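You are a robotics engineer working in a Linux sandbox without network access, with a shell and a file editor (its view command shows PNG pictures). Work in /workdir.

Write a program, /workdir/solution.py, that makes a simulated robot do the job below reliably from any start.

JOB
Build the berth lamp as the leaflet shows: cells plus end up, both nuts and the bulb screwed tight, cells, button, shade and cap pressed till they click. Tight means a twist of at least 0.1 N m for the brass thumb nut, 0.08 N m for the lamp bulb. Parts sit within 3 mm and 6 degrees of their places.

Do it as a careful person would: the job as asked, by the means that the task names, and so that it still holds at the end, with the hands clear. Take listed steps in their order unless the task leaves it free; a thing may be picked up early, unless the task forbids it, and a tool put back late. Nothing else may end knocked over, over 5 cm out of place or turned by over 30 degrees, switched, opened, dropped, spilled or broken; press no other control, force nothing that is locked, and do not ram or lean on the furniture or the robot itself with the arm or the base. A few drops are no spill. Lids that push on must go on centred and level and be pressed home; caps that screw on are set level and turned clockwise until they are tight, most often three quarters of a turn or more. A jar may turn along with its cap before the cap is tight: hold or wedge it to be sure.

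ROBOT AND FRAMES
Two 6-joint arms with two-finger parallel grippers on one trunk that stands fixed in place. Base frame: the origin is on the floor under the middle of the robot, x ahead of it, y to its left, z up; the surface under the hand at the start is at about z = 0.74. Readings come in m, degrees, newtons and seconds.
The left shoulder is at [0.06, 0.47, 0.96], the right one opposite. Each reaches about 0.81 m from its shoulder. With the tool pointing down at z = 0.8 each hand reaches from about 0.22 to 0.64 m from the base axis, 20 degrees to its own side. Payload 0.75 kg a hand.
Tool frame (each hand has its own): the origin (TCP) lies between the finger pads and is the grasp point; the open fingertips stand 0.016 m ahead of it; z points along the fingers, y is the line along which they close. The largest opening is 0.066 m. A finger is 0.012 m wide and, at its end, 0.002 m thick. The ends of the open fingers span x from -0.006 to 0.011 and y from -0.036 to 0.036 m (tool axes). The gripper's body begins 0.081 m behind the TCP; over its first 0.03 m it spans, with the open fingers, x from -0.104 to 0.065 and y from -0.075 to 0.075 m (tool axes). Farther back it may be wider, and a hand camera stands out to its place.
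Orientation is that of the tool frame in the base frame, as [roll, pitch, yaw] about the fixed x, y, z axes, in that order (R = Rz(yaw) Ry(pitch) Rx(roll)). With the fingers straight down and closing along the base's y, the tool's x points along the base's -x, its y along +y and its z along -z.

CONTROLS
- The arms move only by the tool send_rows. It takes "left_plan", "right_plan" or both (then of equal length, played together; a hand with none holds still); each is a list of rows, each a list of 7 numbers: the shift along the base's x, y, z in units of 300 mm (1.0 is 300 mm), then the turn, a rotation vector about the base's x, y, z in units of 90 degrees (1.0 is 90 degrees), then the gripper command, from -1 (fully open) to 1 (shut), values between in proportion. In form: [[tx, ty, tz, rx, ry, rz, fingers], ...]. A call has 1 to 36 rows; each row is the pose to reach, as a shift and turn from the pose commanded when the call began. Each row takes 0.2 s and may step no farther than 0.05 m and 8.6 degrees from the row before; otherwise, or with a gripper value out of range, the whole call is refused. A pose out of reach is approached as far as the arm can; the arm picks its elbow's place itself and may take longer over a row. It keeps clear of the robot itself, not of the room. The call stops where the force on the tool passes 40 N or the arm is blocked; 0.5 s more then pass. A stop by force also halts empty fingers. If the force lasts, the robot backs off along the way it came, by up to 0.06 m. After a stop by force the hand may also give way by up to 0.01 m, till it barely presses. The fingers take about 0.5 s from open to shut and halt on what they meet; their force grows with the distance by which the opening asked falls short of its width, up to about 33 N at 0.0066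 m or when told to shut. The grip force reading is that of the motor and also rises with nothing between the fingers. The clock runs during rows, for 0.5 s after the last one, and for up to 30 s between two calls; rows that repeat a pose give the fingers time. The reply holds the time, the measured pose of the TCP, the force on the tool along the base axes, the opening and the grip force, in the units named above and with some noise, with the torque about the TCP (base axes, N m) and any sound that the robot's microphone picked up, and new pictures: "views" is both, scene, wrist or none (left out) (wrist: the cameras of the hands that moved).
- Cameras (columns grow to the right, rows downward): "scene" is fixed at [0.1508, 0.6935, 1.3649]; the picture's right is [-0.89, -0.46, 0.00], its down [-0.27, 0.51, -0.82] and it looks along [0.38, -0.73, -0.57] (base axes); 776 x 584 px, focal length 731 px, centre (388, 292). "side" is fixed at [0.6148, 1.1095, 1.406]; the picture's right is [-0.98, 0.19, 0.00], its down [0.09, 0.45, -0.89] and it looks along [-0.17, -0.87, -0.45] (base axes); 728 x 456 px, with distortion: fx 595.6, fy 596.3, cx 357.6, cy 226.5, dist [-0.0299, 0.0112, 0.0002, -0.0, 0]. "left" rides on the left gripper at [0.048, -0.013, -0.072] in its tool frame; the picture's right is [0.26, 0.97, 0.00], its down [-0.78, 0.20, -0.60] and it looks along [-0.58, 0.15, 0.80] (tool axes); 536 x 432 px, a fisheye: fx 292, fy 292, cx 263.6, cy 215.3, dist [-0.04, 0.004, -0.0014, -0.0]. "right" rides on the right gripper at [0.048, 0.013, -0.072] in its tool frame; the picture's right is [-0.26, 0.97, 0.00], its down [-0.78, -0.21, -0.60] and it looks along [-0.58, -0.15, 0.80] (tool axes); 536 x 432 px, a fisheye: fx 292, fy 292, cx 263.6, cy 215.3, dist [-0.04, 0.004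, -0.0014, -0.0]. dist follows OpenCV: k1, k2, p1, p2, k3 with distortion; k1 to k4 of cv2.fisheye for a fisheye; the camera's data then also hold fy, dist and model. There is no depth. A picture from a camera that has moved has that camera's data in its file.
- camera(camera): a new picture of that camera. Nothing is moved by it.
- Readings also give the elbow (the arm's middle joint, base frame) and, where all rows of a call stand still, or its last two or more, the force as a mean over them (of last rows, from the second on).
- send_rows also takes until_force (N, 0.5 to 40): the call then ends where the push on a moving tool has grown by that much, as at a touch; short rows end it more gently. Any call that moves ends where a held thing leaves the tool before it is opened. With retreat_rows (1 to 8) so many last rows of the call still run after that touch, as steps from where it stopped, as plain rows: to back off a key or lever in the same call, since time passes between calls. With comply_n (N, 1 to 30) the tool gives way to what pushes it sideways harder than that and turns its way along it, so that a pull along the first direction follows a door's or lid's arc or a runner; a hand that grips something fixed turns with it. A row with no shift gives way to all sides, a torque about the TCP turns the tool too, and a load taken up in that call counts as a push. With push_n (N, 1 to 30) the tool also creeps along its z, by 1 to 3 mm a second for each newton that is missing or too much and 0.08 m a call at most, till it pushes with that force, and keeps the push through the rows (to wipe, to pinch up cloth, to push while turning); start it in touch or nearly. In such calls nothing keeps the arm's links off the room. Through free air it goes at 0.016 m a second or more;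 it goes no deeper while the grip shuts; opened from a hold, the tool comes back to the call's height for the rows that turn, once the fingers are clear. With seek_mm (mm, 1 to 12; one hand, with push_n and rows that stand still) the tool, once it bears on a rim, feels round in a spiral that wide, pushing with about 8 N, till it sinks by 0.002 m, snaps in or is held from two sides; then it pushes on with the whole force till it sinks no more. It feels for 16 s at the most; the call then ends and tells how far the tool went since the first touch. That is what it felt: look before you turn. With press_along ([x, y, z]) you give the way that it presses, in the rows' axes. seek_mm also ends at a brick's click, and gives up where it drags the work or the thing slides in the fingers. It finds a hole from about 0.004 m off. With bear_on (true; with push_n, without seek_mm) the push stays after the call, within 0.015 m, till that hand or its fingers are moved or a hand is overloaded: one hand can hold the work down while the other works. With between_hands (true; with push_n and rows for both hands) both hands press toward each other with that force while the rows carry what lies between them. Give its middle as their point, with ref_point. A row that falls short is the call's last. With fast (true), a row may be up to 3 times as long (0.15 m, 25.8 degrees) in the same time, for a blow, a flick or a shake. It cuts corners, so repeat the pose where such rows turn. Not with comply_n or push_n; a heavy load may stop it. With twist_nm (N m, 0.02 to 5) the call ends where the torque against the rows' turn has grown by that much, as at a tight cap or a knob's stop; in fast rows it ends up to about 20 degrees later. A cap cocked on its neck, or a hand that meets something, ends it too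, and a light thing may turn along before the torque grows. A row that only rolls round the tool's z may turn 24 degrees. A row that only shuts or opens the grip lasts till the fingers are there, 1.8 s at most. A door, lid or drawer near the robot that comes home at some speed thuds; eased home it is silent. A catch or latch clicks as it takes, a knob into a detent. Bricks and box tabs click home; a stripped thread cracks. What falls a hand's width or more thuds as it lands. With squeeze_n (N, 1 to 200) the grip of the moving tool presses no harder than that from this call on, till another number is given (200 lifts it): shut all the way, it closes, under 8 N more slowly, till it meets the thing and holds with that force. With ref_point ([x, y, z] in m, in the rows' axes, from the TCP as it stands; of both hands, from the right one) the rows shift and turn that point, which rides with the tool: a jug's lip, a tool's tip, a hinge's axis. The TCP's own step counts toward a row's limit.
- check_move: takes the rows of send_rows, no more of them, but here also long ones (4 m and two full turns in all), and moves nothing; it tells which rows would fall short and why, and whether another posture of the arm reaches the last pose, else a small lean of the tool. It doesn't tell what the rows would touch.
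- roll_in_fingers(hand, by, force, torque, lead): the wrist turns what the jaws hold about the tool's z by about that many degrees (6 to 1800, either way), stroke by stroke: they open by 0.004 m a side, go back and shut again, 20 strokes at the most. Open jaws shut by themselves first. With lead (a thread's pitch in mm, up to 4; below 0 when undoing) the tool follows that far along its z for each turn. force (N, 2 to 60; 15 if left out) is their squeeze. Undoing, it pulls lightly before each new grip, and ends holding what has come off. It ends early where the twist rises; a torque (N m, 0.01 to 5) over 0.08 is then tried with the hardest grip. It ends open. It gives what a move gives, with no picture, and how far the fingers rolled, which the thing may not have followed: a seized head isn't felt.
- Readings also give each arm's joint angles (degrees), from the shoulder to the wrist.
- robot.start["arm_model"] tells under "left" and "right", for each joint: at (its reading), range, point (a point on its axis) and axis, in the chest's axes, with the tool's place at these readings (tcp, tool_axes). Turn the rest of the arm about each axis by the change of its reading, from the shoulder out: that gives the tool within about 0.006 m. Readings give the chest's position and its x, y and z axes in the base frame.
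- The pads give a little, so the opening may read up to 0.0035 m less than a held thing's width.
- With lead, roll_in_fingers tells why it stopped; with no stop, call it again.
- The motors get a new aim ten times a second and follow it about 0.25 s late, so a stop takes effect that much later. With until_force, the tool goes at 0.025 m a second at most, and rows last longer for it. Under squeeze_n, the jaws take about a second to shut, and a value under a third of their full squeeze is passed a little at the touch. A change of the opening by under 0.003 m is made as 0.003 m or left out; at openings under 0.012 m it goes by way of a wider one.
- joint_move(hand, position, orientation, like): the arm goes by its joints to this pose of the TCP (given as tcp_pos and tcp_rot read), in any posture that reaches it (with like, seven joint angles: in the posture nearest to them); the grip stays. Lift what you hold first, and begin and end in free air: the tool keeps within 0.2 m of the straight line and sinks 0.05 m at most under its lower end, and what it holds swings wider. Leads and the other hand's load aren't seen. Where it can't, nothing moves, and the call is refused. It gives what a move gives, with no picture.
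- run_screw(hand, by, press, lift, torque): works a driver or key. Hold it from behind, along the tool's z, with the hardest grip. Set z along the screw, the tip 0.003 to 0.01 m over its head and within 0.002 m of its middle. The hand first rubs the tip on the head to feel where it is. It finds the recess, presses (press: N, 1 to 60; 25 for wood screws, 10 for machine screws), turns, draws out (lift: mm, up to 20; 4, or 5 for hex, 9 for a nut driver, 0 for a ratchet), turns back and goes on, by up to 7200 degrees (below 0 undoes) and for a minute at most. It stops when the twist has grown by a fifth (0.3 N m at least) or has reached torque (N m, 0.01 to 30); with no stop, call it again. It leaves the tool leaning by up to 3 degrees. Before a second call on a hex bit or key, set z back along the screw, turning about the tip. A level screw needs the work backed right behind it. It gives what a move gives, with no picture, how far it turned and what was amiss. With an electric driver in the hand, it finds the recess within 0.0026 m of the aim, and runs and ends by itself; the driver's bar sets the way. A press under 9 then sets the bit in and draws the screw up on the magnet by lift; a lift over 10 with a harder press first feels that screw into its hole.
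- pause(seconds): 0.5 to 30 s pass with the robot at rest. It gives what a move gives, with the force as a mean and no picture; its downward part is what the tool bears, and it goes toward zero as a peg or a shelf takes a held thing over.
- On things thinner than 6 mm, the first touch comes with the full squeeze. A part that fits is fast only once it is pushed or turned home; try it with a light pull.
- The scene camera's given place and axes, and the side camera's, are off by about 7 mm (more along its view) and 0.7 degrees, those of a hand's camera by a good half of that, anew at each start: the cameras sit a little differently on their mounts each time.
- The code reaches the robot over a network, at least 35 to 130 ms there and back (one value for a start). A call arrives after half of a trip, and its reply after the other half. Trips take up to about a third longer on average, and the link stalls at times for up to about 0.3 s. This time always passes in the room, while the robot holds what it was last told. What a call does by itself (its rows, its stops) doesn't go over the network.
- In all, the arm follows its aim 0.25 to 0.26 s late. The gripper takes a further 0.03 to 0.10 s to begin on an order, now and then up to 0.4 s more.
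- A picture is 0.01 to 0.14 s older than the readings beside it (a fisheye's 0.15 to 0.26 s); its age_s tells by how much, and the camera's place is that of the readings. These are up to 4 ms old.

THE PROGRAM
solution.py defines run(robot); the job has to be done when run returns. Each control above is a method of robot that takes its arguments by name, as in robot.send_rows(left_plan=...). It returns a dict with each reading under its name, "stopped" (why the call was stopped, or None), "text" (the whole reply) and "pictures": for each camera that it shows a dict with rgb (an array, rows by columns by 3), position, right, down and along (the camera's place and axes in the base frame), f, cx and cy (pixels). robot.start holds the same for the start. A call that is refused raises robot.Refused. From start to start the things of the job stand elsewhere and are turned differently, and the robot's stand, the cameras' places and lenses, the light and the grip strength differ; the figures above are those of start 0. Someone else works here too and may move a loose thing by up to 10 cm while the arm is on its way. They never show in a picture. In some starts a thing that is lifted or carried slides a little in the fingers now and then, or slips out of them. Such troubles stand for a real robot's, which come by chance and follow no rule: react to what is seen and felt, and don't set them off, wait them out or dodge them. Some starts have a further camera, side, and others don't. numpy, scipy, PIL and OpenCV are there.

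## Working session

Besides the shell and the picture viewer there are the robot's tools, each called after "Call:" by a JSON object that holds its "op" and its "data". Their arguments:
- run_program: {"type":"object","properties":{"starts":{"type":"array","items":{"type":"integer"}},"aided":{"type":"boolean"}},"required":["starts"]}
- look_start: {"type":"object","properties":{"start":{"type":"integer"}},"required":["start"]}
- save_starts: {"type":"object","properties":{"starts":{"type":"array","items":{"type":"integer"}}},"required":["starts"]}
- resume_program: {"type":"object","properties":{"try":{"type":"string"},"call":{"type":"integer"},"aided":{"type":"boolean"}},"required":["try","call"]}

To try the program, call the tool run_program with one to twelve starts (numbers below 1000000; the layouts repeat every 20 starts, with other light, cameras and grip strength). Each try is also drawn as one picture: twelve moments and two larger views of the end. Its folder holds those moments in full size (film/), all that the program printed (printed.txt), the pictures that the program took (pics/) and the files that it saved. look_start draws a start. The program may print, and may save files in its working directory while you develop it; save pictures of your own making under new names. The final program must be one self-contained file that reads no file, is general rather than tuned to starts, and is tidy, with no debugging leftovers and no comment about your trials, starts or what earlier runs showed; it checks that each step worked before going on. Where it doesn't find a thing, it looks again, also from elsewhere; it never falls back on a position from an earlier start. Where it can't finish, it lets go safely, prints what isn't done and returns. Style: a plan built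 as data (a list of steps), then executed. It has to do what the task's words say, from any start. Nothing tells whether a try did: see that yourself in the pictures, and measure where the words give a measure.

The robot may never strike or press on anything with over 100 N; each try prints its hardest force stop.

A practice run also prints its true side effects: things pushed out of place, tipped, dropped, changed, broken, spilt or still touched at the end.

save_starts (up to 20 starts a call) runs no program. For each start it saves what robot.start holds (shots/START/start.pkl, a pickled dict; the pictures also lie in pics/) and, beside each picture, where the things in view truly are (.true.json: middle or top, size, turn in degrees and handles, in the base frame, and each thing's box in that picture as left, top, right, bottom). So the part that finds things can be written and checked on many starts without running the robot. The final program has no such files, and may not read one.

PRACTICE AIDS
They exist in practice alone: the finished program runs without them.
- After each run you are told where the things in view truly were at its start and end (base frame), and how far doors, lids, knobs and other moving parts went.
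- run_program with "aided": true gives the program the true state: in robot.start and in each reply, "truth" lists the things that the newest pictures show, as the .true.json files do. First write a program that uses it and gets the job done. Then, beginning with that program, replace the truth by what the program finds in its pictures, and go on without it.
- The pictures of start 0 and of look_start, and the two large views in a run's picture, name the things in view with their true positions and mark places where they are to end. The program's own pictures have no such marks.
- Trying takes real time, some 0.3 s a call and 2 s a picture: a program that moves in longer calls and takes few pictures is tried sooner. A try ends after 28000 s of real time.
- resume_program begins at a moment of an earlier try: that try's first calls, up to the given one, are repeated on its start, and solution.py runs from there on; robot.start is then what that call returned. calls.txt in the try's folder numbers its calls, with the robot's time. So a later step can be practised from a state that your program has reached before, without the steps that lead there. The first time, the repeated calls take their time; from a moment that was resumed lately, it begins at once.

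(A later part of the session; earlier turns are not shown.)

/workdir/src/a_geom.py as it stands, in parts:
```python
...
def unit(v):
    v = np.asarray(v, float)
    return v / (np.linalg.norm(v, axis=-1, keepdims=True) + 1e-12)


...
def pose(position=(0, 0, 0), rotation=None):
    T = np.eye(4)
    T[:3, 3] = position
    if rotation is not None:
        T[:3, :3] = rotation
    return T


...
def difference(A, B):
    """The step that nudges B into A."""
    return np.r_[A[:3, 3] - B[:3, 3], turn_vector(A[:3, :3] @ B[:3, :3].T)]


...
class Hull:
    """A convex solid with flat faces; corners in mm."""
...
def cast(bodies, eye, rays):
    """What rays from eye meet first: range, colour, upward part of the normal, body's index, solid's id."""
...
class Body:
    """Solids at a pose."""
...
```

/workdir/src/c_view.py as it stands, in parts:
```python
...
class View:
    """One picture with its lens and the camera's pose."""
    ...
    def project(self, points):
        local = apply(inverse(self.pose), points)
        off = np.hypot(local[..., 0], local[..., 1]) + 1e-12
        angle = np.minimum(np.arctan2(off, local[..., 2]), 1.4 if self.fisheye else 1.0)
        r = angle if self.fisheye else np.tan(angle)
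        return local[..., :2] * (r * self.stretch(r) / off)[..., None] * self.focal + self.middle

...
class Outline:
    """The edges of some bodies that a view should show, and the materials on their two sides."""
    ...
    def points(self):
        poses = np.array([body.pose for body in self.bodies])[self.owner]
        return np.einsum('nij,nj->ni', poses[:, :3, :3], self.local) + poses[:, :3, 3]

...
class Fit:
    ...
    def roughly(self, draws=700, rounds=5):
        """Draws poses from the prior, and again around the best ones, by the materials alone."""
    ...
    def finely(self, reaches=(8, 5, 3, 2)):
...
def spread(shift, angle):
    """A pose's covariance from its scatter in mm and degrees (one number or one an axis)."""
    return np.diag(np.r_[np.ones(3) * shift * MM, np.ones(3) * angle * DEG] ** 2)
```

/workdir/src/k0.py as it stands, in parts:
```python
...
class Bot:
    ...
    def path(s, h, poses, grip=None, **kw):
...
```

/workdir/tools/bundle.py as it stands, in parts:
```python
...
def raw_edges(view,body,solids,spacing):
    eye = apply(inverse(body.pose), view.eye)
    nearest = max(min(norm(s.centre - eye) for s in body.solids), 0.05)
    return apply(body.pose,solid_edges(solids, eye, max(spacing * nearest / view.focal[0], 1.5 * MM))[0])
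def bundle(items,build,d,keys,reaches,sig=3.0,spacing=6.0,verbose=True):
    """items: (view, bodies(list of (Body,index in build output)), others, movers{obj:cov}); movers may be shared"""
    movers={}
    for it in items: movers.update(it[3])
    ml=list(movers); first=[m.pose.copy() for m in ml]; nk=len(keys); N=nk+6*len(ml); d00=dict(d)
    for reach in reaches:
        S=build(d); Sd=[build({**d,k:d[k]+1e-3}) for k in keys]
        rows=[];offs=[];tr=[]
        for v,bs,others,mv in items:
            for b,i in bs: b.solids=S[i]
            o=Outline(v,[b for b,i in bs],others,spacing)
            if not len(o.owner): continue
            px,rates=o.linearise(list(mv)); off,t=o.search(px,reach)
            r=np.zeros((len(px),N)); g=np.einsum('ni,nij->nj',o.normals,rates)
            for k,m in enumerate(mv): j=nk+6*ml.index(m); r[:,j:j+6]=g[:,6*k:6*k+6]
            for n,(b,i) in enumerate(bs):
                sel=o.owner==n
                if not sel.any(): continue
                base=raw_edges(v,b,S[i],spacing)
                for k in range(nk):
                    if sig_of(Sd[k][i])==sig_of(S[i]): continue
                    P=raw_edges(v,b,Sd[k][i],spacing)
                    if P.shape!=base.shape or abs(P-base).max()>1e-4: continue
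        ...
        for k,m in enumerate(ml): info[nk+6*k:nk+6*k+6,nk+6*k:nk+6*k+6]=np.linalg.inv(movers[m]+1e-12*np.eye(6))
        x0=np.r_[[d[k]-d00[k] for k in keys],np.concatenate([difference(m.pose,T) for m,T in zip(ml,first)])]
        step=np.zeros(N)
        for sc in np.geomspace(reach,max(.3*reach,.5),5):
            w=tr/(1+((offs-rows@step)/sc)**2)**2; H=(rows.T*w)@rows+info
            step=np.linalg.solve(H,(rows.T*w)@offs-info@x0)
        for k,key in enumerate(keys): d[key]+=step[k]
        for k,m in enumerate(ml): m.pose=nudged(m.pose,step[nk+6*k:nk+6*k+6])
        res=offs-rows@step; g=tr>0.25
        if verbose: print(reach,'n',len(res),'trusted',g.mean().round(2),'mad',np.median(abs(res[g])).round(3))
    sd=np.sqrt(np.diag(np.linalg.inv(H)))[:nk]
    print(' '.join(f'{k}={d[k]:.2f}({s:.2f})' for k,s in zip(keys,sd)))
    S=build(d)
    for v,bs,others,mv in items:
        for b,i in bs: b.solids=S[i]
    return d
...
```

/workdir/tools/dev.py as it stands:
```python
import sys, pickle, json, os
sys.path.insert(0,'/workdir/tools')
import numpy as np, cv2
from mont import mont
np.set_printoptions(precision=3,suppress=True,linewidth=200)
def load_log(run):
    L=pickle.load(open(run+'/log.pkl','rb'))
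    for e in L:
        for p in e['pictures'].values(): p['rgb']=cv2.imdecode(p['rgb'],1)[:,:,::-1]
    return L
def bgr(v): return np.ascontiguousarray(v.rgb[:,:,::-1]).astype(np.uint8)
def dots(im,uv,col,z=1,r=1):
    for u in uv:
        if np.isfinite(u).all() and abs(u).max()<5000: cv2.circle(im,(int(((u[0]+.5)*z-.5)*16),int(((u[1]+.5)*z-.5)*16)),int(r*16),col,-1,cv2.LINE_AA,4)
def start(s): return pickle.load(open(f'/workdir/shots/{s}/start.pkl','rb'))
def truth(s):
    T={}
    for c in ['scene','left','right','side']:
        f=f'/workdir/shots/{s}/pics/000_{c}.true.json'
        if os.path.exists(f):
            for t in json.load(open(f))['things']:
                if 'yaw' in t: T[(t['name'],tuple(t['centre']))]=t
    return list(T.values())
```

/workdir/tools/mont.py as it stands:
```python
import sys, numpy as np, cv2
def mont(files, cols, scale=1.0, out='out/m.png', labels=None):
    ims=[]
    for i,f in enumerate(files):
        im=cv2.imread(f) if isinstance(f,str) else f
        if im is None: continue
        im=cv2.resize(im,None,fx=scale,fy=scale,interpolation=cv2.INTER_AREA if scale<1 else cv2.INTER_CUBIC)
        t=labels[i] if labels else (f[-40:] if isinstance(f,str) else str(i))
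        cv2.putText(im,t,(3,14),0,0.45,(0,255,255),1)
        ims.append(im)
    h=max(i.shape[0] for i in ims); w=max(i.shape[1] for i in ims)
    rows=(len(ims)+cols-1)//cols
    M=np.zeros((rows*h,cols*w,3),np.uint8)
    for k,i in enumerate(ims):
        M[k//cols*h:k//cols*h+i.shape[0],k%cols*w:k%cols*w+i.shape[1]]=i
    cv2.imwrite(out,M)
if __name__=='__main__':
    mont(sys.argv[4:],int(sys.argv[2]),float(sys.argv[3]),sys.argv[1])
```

View /workdir/out/m.png

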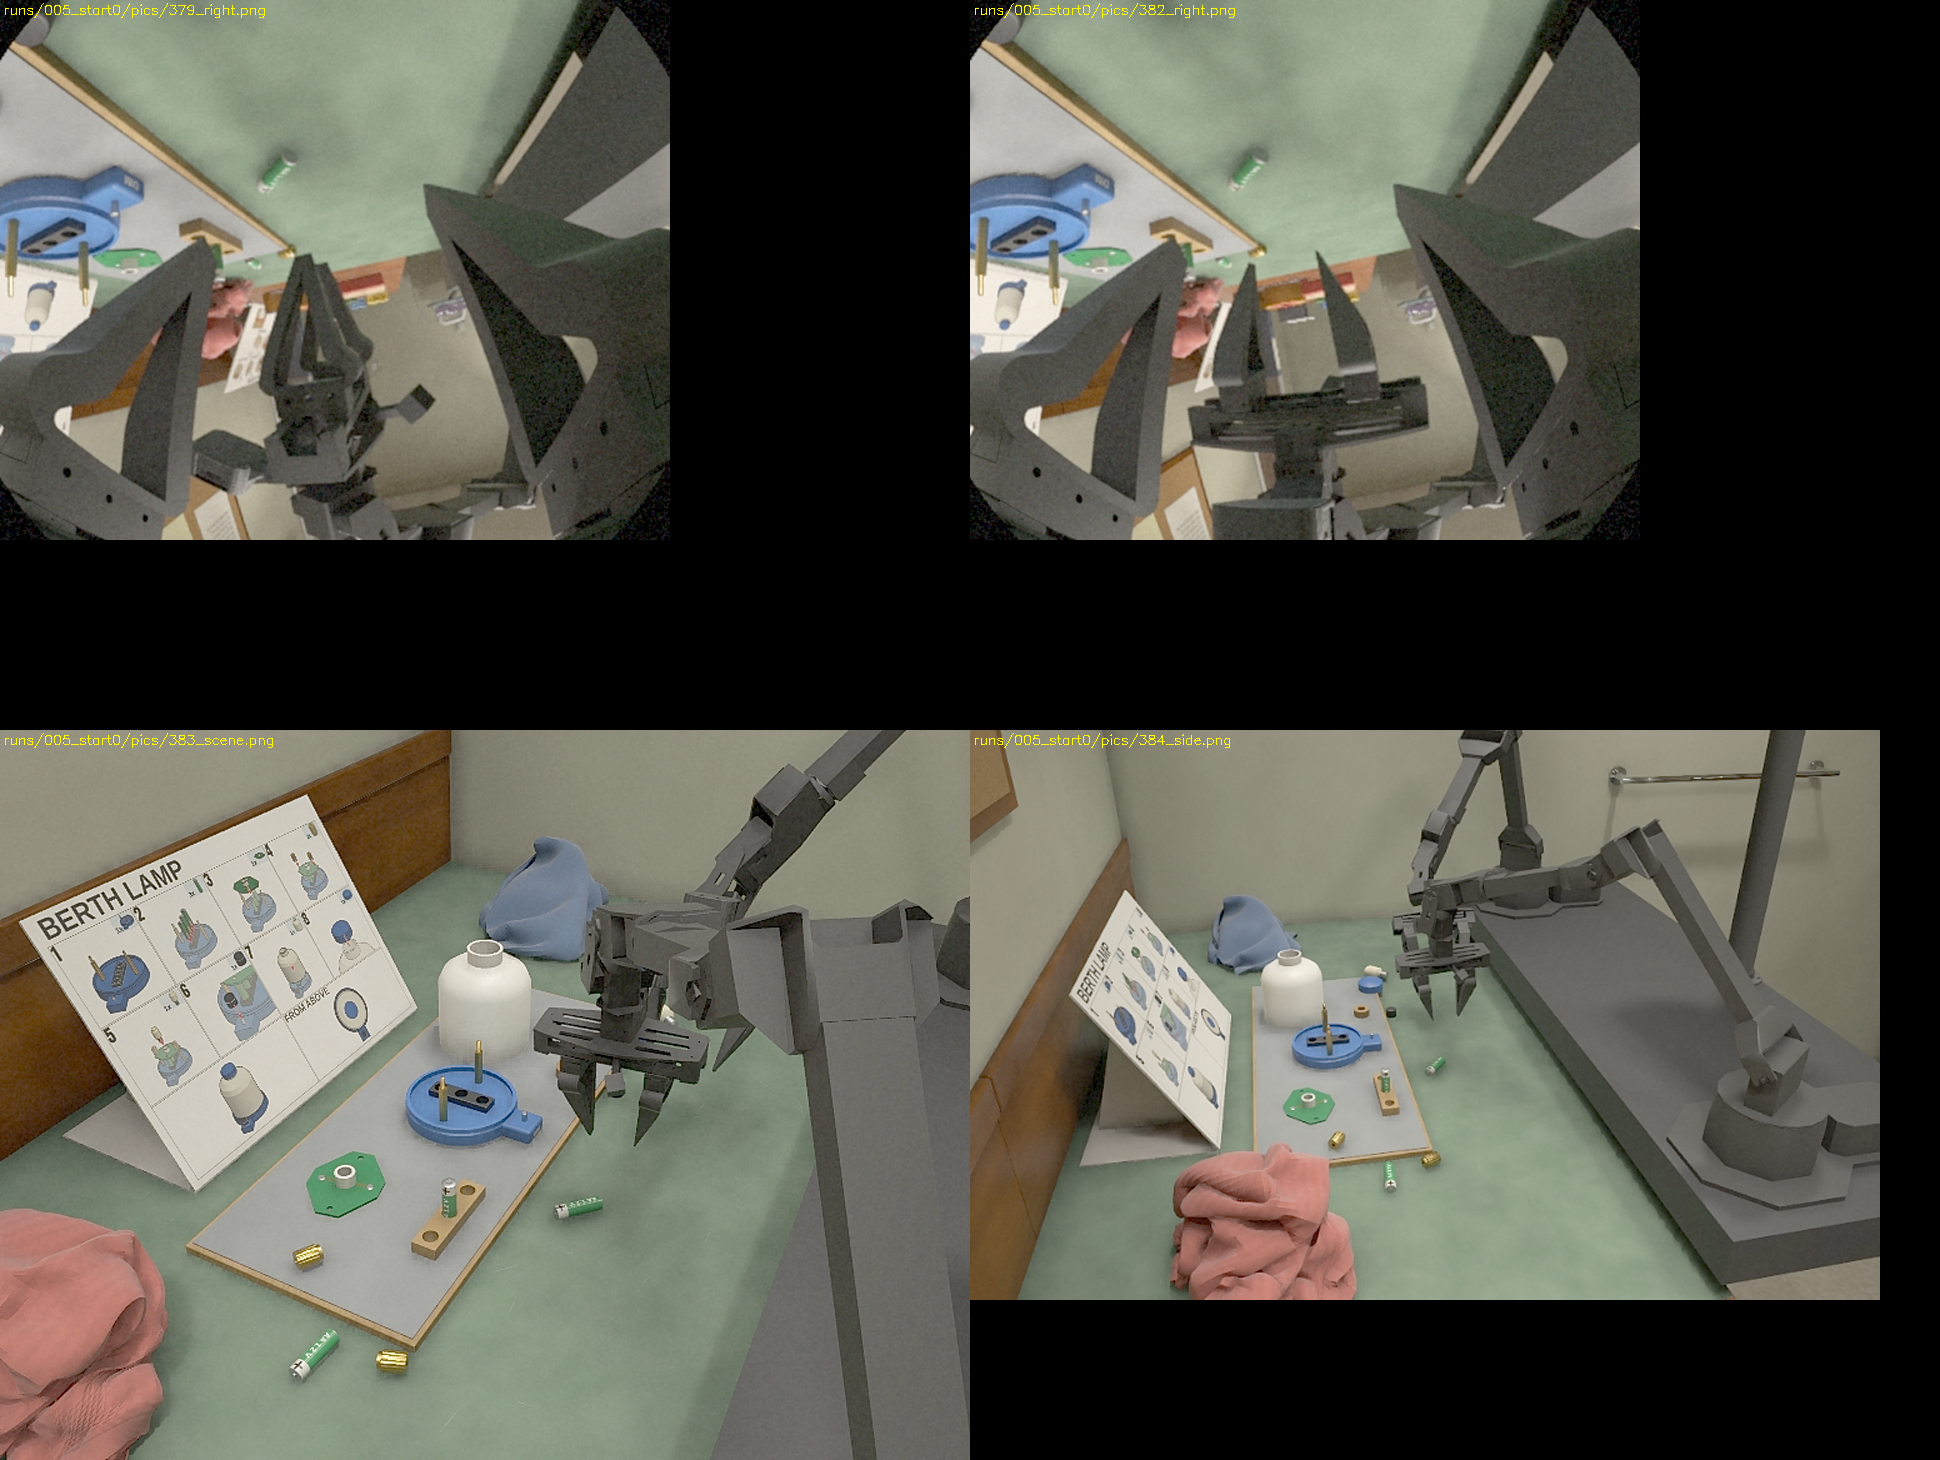

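```bash
cd /workdir && python - <<'E'
import sys; sys.path.insert(0,'tools')
from dev import *
import glob
fs=sorted(glob.glob('runs/005_start0/pics/*_left.png'))[1:6]; print(fs)
ims=[(255*(cv2.imread(f)/255.)**0.5).astype(np.uint8) for f in [fs[0],fs[2],fs[3],fs[4]]]
mont(ims,2,1.8,'out/m.png')
st=start(0); am=st['arm_model']['left']; print(am)
E
```

```text
['runs/005_start0/pics/005_left.png', 'runs/005_start0/pics/007_left.png', 'runs/005_start0/pics/009_left.png', 'runs/005_start0/pics/011_left.png', 'runs/005_start0/pics/014_left.png']
{'at': [51.8, 16.77, 0.0, 68.55, -0.02, 95.44, 51.72], 'range': [[-175.0, 175.0], [-104.0, 70.0], [0.0, 0.0], [2.0, 178.0], [-175.0, 175.0], [-105.0, 126.0], [-175.0, 175.0]], 'point': [[0.06, 0.47, -0.048], [0.06, 0.47, 0.0], [0.06, 0.47, 0.0], [0.1488, 0.3572, 0.2701], [0.272, 0.2005, 0.2864], [0.3337, 0.1222, 0.2945], [0.3328, 0.1233, 0.1898]], 'axis': [[0.0, 0.0, -1.0], [0.7859, 0.6184, 0.0], [0.0, 0.0, 0.0], [0.7859, 0.6184, 0.0], [-0.6163, 0.7833, -0.0815], [0.7859, 0.6184, 0.0004], [0.0079, -0.0108, 0.9999]], 'slides': [False, False, False, False, False, False, False], 'tcp': [0.3322, 0.1243, 0.0948], 'tool_axes': [[-1.0, 0.0006, 0.0071], [0.0007, 0.9999, 0.0107], [-0.0071, 0.0108, -0.9999]]}
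```

View /workdir/out/m.png

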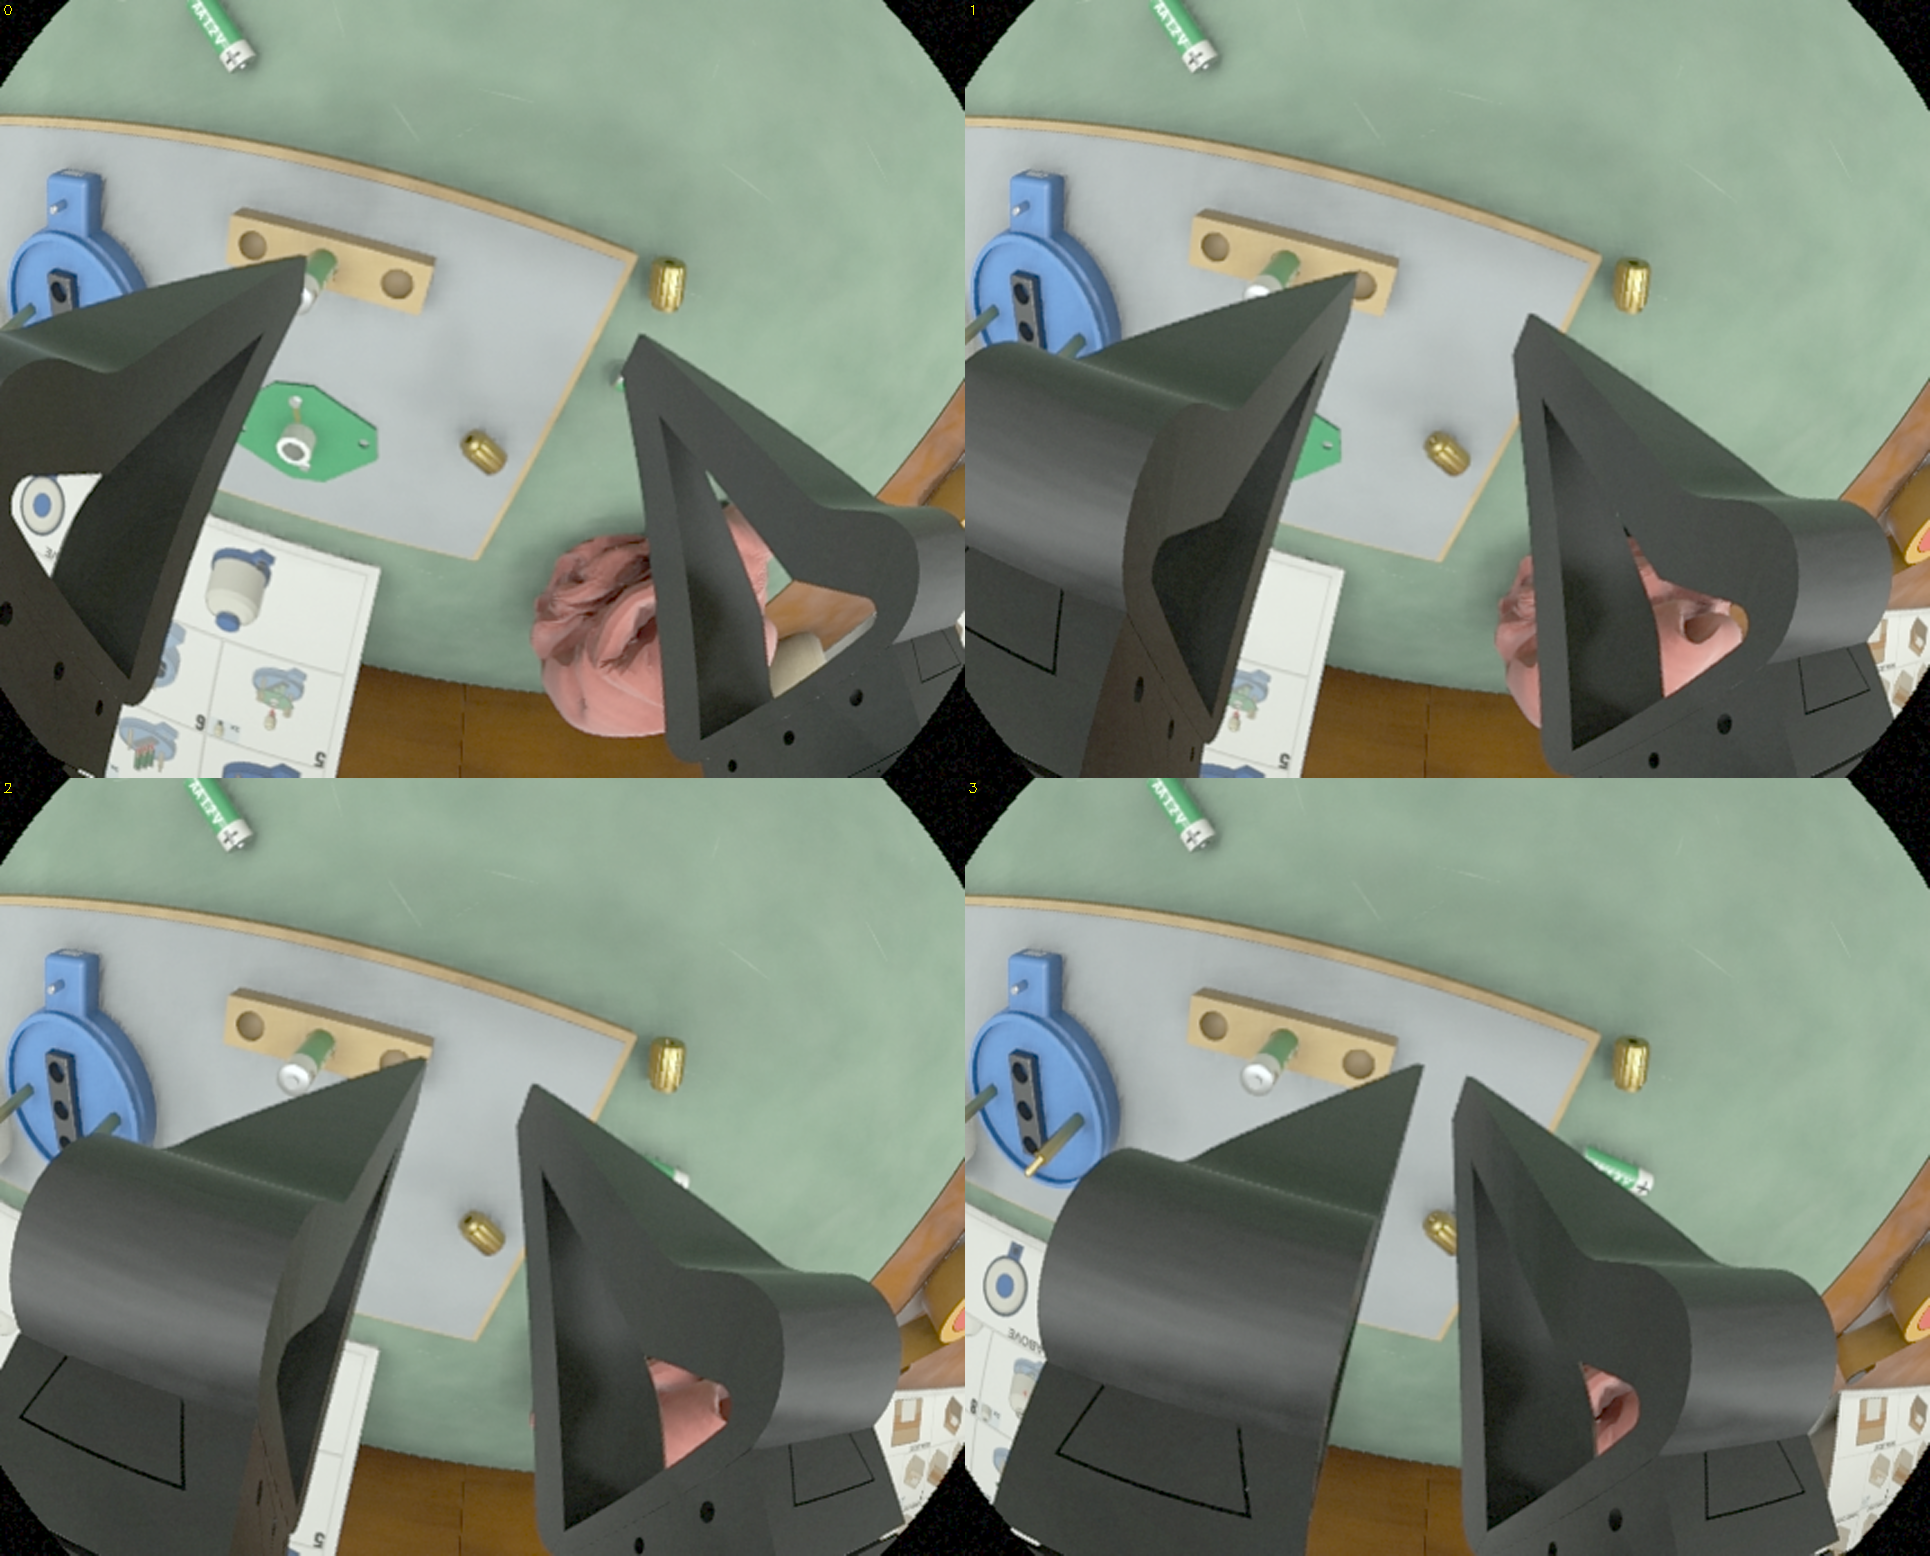

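```bash
cd /workdir && python - <<'E'
import re
s=open('tools/bundle.py').read()
s=s.replace("for it in items: movers.update(it[3])","master=lambda m: getattr(m,'master',m)\n    for it in items: movers.update({master(m):c for m,c in it[3].items()})")
s=s.replace("j=nk+6*ml.index(m);","j=nk+6*ml.index(master(m));")
s=s.replace("        res=offs-rows@step;","        for it in items:\n            for m in it[3]: m.pose=master(m).pose\n        res=offs-rows@step;")
open('tools/bundle.py','w').write(s)
E
cat > tools/an5.py <<'E'
import sys,time; sys.path.insert(0,'/workdir/tools')
from dev import *
for f in ('src/a_geom','src/b_models0','src/c_view','tools/bundle'): exec(open(f'/workdir/{f}.py').read())
def finger(d,s):
    zk=-19; k=(d['zt']-zk)/(d['zt']+55)
    wedge=[(d['xa'],d['y0'],d['zt']),(d['xb'],d['y0'],d['zt']),(d['xa'],d['t'],d['zt']),(d['xb'],d['t'],d['zt']),(d['xn'],d['y0'],zk),(d['xn'],d['yn'],zk),(d['xf'],d['y0'],-55),(d['xf'],12,-55)]
    return [Hull([(x,s*y,z) for x,y,z in wedge],DARK)]
def knuckle(d,s):
    arc=[(d['xk']+d['rk']*np.cos(a),d['zk']+d['rk']*np.sin(a)) for a in np.radians([-30,0,30,60,90])]+[(0,-22),(-10,-80),(26,-80)]
    return [Hull([(x,s*y,z) for x,z in arc for y in (0,d['yk'])],DARK)]
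build=lambda d:(finger(d,1),finger(d,-1),knuckle(d,1),knuckle(d,-1))
d=dict(xa=-3,xb=7,zt=16,t=1,y0=0,xf=-15,xn=15,yn=16,xk=17,zk=-39,rk=14,yk=24)
def mount(side):
    s=1 if side=='left' else -1
    al=unit([-0.5765,0.1528*s,0.8027]); r=unit([0.2562*s,0.9666,0]); dn=np.cross(al,r)
    return pose([0.0482,-0.0128*s,-0.072],np.array([r,dn,al]).T)
items=[]; names=[]
def add(p,side,gap,master=None):
    v=View(p); v.pose=mount(side); S=build(d)
    bs=[(Body(S[0],pose([0,gap/2,0])),0),(Body(S[1],pose([0,-gap/2,0])),1)]
    oth=[Body([Hull(np.array(S[2+k][0].corners)/MM,ANY)],bs[k][0].pose) for k in (0,1)]
    if master: v.master=master; v.pose=master.pose
    else: Fit([v],[b for b,_ in bs],{v:spread(2.5,.4)},oth).roughly().finely()
    items.append((v,bs,oth,{v:spread(2.5,.4)})); names.append((side,gap,master is None))
    return v
for run in ('runs/005_start0','runs/005_start9'):
    L=load_log(run); M={}
    for i,e in enumerate(L[:28]):
        if 'left_tcp_pos' in e: r=e
        if i>0:
          for c,p in e['pictures'].items():
            v=add(p,c,r[c+'_finger_gap'],M.get(c)); M.setdefault(c,v)
n0=len(items); print(names)
for s in range(0,20):
    st=start(s)
    for side in ('left','right'): add(st['pictures'][side],side,0.066)
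bundle(items,build,d,['xa','xb','t','y0','xf','xn','yn'],(8,8,6,6,5,4,3,3,2,2))
D=[]
for n,it in zip(names,items):
    if not n[2]: continue
    x=difference(it[0].pose,mount(n[0])); D.append(x/np.r_[[MM]*3,[DEG]*3])
D=np.array(D); print(D[:8]); print('mean',D[::2].mean(0),D[1::2].mean(0),'sd',D.std(0))
pickle.dump((d,[it[0].pose for it in items]),open('out/f5.pkl','wb'))
ims=[]
for k in (0,2,3,9):
    v,bs,oth,_=items[k]; o=Outline(v,[b for b,_ in bs],oth); im=cv2.resize((255*(bgr(v)/255)**.6).astype(np.uint8),None,fx=1.7,fy=1.7,interpolation=cv2.INTER_CUBIC); dots(im,v.project(o.points()),(0,0,255),1.7,1.2)
    g=np.mgrid[0:536:6,0:432:6].reshape(2,-1).T; m=v.cast(oth,g)[3]>=0; dots(im,g[m],(0,255,0),1.7,1); ims.append(im[150:])
mont(ims,2,1,'out/m.png')
E
python tools/an5.py
```

```text
[('left', 0.066, True), ('left', 0.05, False), ('left', 0.033, False), ('left', 0.02, False), ('left', 0.008, False), ('left', 0.0655, False), ('right', 0.066, True), ('right', 0.05, False), ('right', 0.033, False), ('right', 0.02, False), ('right', 0.008, False), ('right', 0.066, False), ('left', 0.066, True), ('left', 0.05, False), ('left', 0.0328, False), ('left', 0.02, False), ('left', 0.008, False), ('left', 0.0656, False), ('right', 0.066, True), ('right', 0.05, False), ('right', 0.0328, False), ('right', 0.02, False), ('right', 0.008, False), ('right', 0.066, False)]Traceback (most recent call last):
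  File "/workdir/tools/an5.py", line 37, in <module>
    bundle(items,build,d,['xa','xb','t','y0','xf','xn','yn'],(8,8,6,6,5,4,3,3,2,2))
    ~~~~~~^^^^^^^^^^^^^^^^^^^^^^^^^^^^^^^^^^^^^^^^^^^^^^^^^^^^^^^^^^^^^^^^^^^^^^^^^
  File "<string>", line 30, in bundle
IndexError: index 272 is out of bounds for axis 0 with size 272
```

View /workdir/out/m.png

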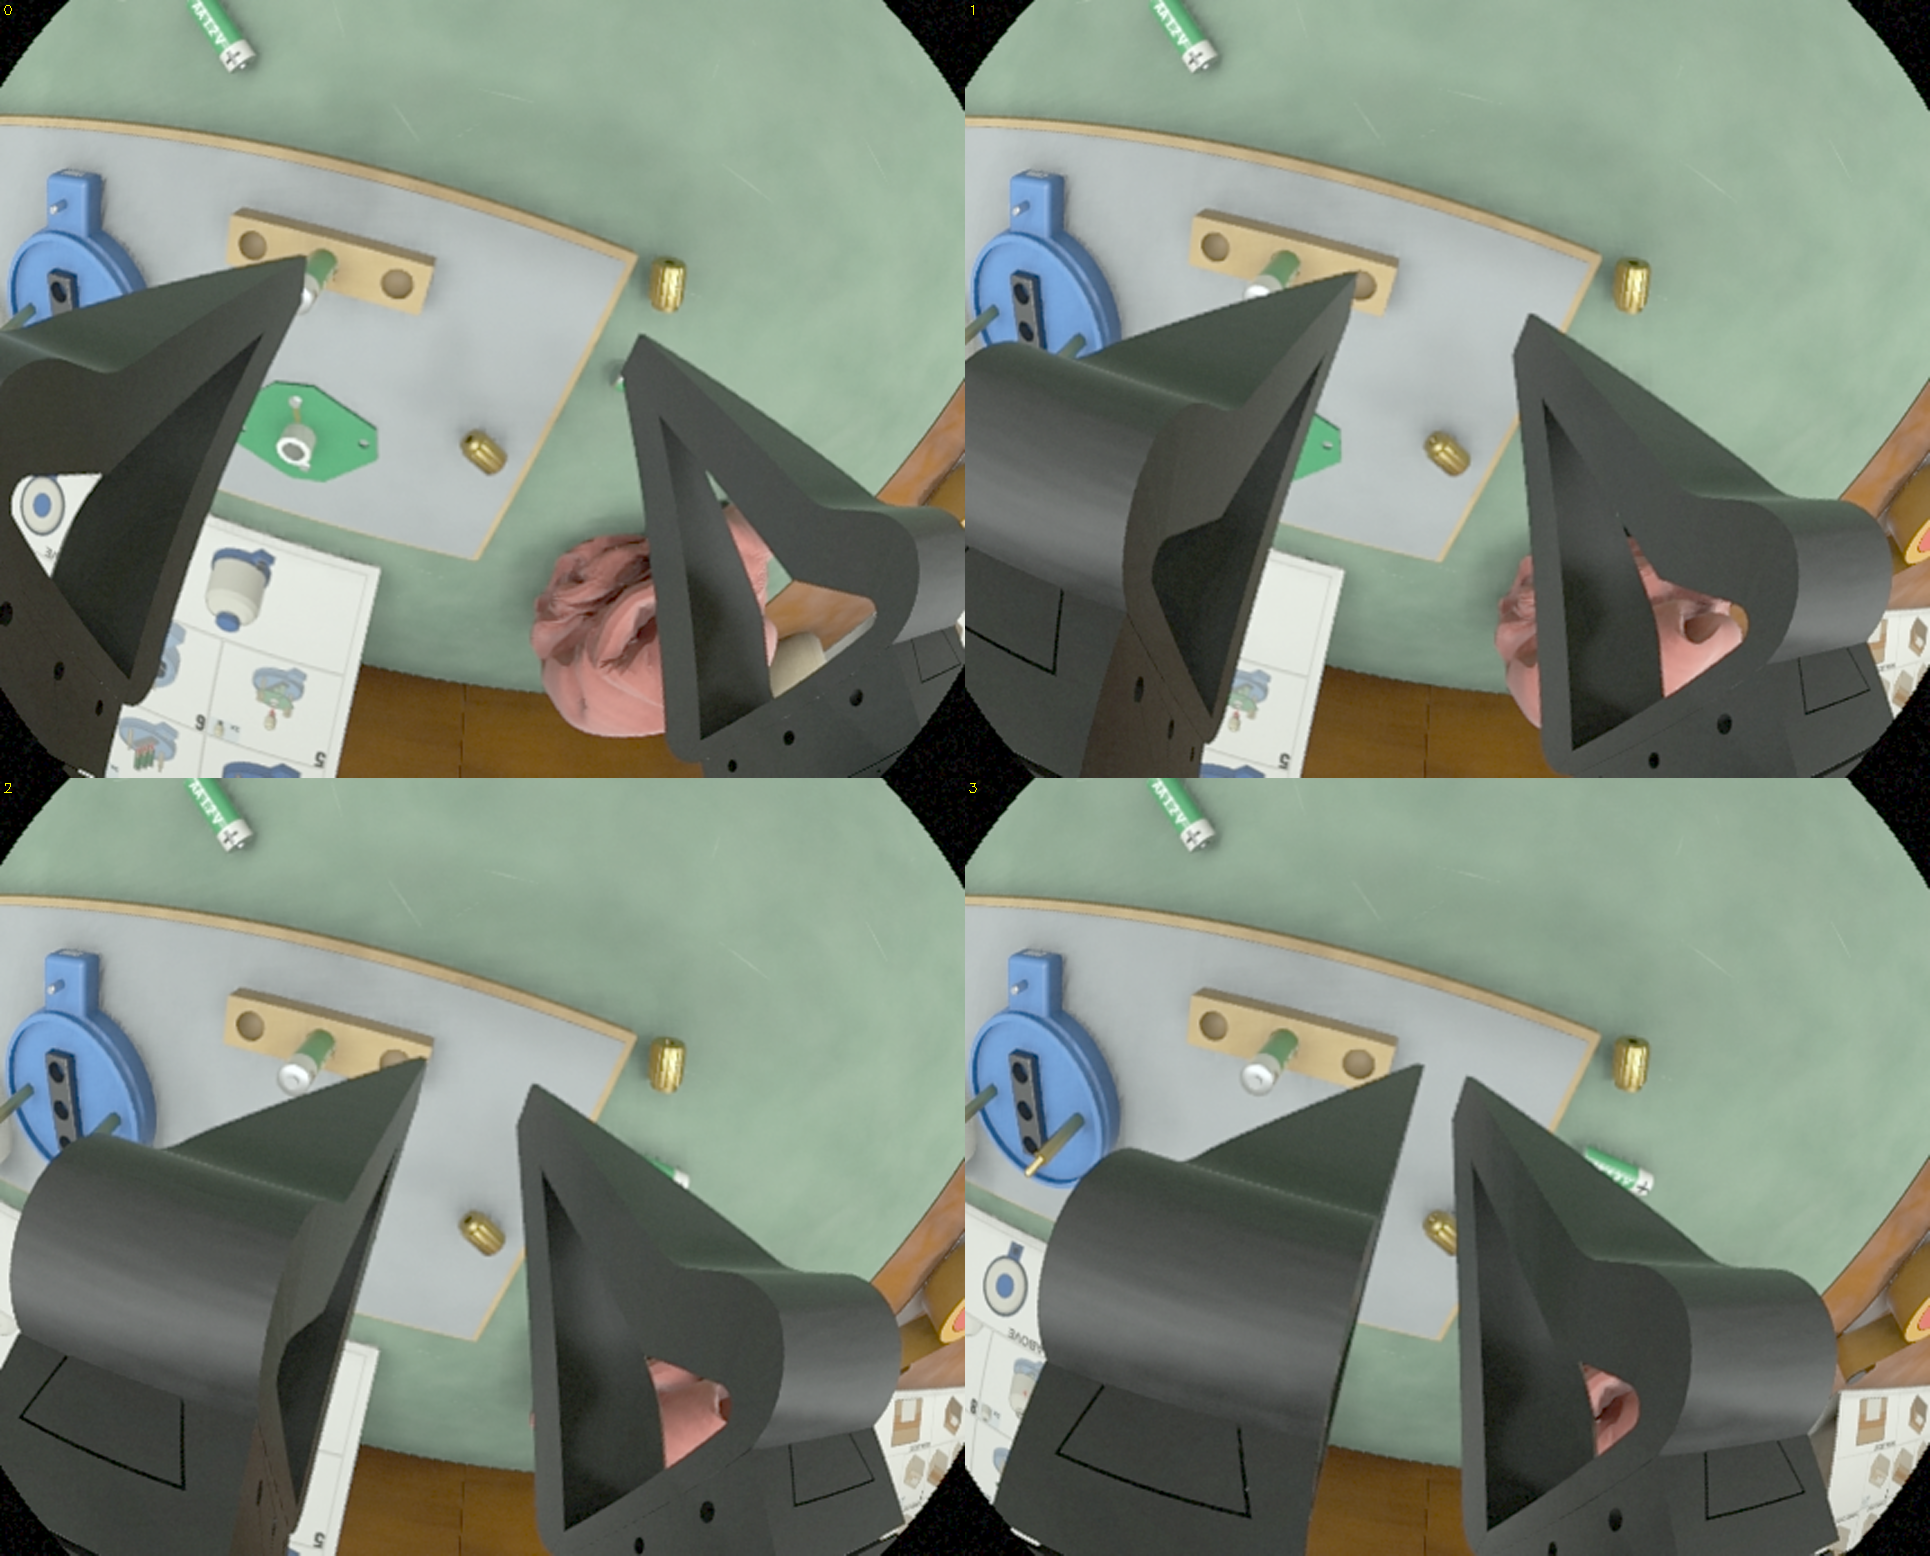

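```bash
cd /workdir && sed -i 's/1.5 \* MM))\[0\])/1.2 * MM))[0])/' tools/bundle.py && python tools/an5.py | tail -22
```

```text
[('left', 0.066, True), ('left', 0.05, False), ('left', 0.033, False), ('left', 0.02, False), ('left', 0.008, False), ('left', 0.0655, False), ('right', 0.066, True), ('right', 0.05, False), ('right', 0.033, False), ('right', 0.02, False), ('right', 0.008, False), ('right', 0.066, False), ('left', 0.066, True), ('left', 0.05, False), ('left', 0.0328, False), ('left', 0.02, False), ('left', 0.008, False), ('left', 0.0656, False), ('right', 0.066, True), ('right', 0.05, False), ('right', 0.0328, False), ('right', 0.02, False), ('right', 0.008, False), ('right', 0.066, False)]
8 n 11688 trusted 0.88 mad 0.451
8 n 10533 trusted 0.9 mad 0.364
6 n 10709 trusted 0.87 mad 0.338
6 n 12284 trusted 0.84 mad 0.334
5 n 9747 trusted 0.87 mad 0.237
4 n 9068 trusted 0.89 mad 0.228
3 n 8787 trusted 0.89 mad 0.22
3 n 9146 trusted 0.9 mad 0.224
2 n 9085 trusted 0.87 mad 0.212
2 n 9118 trusted 0.86 mad 0.212
xa=-4.21(0.38) xb=5.09(0.38) t=0.72(0.04) y0=5.10(0.08) xf=-24.52(0.39) xn=14.84(0.41) yn=11.02(0.58)
[[-0.482  1.213 -2.165  0.195  0.376  0.299]
 [ 2.455  4.056 -5.967 -0.782  0.113 -0.336]
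 [-5.559  0.109 -1.591  0.717 -0.245  0.034]
 [-4.07  -1.417 -4.731 -0.825 -0.084 -0.502]
 [-0.225  1.18  -1.896  0.266  0.09   0.211]
 [ 2.906  3.872 -5.359 -0.807 -0.241 -0.415]
 [-3.494  2.934  3.267  0.867 -0.22   0.33 ]
 [-0.958 -2.975 -0.429 -0.472 -0.213 -0.269]]
mean [-1.682  0.834 -3.274  0.59  -0.164  0.143] [-2.197 -0.936 -3.024 -0.725 -0.289 -0.228] sd [2.571 2.438 3.618 0.687 0.205 0.245]
```

```bash
cd /workdir && python - <<'E'
s=open('tools/an5.py').read()
s=s.replace("""wedge=[(d['xa'],d['y0'],d['zt']),(d['xb'],d['y0'],d['zt']),(d['xa'],d['t'],d['zt']),(d['xb'],d['t'],d['zt']),(d['xn'],d['y0'],zk),(d['xn'],d['yn'],zk),(d['xf'],d['y0'],-55),(d['xf'],12,-55)]""",
"""y=lambda z:d['y0']+d['sl']*(d['zt']-z)/71
    wedge=[(d['xa'],d['y0'],d['zt']),(d['xb'],d['y0'],d['zt']),(d['xa'],d['t'],d['zt']),(d['xb'],d['t'],d['zt']),(d['xn'],y(zk),zk),(d['xn'],d['yn'],zk),(d['xf'],y(-55),-55),(d['xf'],16,-55)]""")
s=s.replace("d=dict(xa=-3,xb=7,zt=16,t=1,y0=0,xf=-15,xn=15,yn=16,","d=dict(xa=-4,xb=5.5,zt=16,t=2,y0=0.5,sl=4,xf=-22,xn=15,yn=14,")
s=s.replace("['xa','xb','t','y0','xf','xn','yn']","['xa','xb','t','y0','sl','xf','xn','yn']").replace("print(names)","")
open('tools/an5.py','w').write(s)
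E
python tools/an5.py | tail -12; python - <<'E'
import sys; sys.path.insert(0,'/workdir/tools')
from dev import *
from scipy.spatial.transform import Rotation as Rot
for s in (0,3,7):
  st=start(s)
  for h in ('left','right'):
    p=st['pictures'][h]; R=Rot.from_euler('xyz',st[h+'_tcp_rot'],degrees=True).as_matrix()
    print(s,h,(np.array(p['position'])-st[h+'_tcp_pos'])@R*1000,np.array(p['right'])@R,np.array(p['along'])@R,p['f'],p['cx'],p['cy'],p['dist'])
E
```

```text
2 n 8377 trusted 0.87 mad 0.143
2 n 8385 trusted 0.87 mad 0.141
xa=-2.92(0.38) xb=7.15(0.38) t=1.43(0.17) y0=0.08(0.03) sl=6.82(0.09) xf=-27.85(0.40) xn=13.79(0.38) yn=18.28(0.37)
[[ 0.072  0.156  0.24  -0.461  0.147  0.064]
 [ 3.302  4.845 -3.339 -0.192 -0.271 -0.278]
 [-5.312 -0.944  0.628  0.024 -0.216 -0.176]
 [-3.875 -0.468 -2.647 -0.209  0.013 -0.347]
 [ 0.3    0.39   0.386 -0.323 -0.059  0.133]
 [ 3.208  4.709 -3.544 -0.291 -0.193 -0.294]
 [-3.191  2.005  5.23   0.253 -0.199  0.122]
 [-0.618 -1.959  1.686  0.145 -0.22  -0.045]]
mean [-1.386 -0.139 -1.211 -0.012 -0.151 -0.041] [-1.92   0.031 -0.979 -0.112 -0.249 -0.057] sd [2.671 2.294 3.638 0.218 0.156 0.168]
0 left [ 48.703 -12.847 -72.   ] [ 0.257  0.966 -0.001] [-0.577  0.154  0.802] 292.0 263.6 215.3 [-0.04   0.004 -0.001 -0.   ]
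0 right [ 48.98   13.156 -72.077] [-0.255  0.967 -0.001] [-0.578 -0.151  0.802] 292.0 263.6 215.3 [-0.04   0.004 -0.001 -0.   ]
3 left [ 48.78  -13.129 -72.203] [ 0.257  0.966 -0.   ] [-0.576  0.154  0.803] 292.0 263.6 215.3 [-0.04   0.004 -0.001 -0.   ]
3 right [ 48.604  12.646 -72.099] [-0.255  0.967 -0.   ] [-0.576 -0.152  0.803] 292.0 263.6 215.3 [-0.04   0.004 -0.001 -0.   ]
7 left [ 48.608 -12.454 -72.19 ] [0.258 0.966 0.001] [-0.577  0.153  0.802] 292.0 263.6 215.3 [-0.04   0.004 -0.001 -0.   ]
7 right [ 48.657  12.94  -72.078] [-0.255  0.967  0.002] [-0.577 -0.154  0.802] 292.0 263.6 215.3 [-0.04   0.004 -0.001 -0.   ]
```

```bash
cd /workdir && python tools/an4.py 2>&1 | tail -14
```

```text
3 [[-0.041  0.999  0.001]
 [ 0.527  0.263  0.759]]
4 [[0.74  0.673 0.   ]
 [0.447 0.361 0.749]]
5 [[ 0.529 -0.849  0.   ]
 [ 0.436 -0.204  0.764]]
3 [[-0.    -0.     1.   ]
 [ 0.473  0.19   0.755]]
6 [[ 0.     0.     1.   ]
 [ 0.394 -0.165  0.74 ]]
7 [[-0.    -0.     1.   ]
 [ 0.463 -0.302  0.74 ]]
8 [[-0.     0.     1.   ]
 [ 0.598 -0.12   0.752]]
```

```bash
cd /workdir && python tools/an4.py 2>&1 | head -14
```

```text
3 75.0 0.45454545454545453 [[-0.04   0.999  0.007]
 [ 0.527  0.263  0.759]]
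4 13.0 0.07602339181286549 [[ 0.724  0.69  -0.001]
 [ 0.446  0.362  0.749]]
5 37.0 0.26618705035971224 [[ 0.55  -0.835 -0.017]
 [ 0.436 -0.202  0.764]]
6 n 36578 trusted 0.44 mad 0.25
6 n 36012 trusted 0.43 mad 0.268
5 n 35962 trusted 0.43 mad 0.262
4 n 36000 trusted 0.43 mad 0.252
4 n 35935 trusted 0.43 mad 0.255
3 n 35990 trusted 0.42 mad 0.244
3 n 35951 trusted 0.42 mad 0.242
2 n 36000 trusted 0.41 mad 0.228
```

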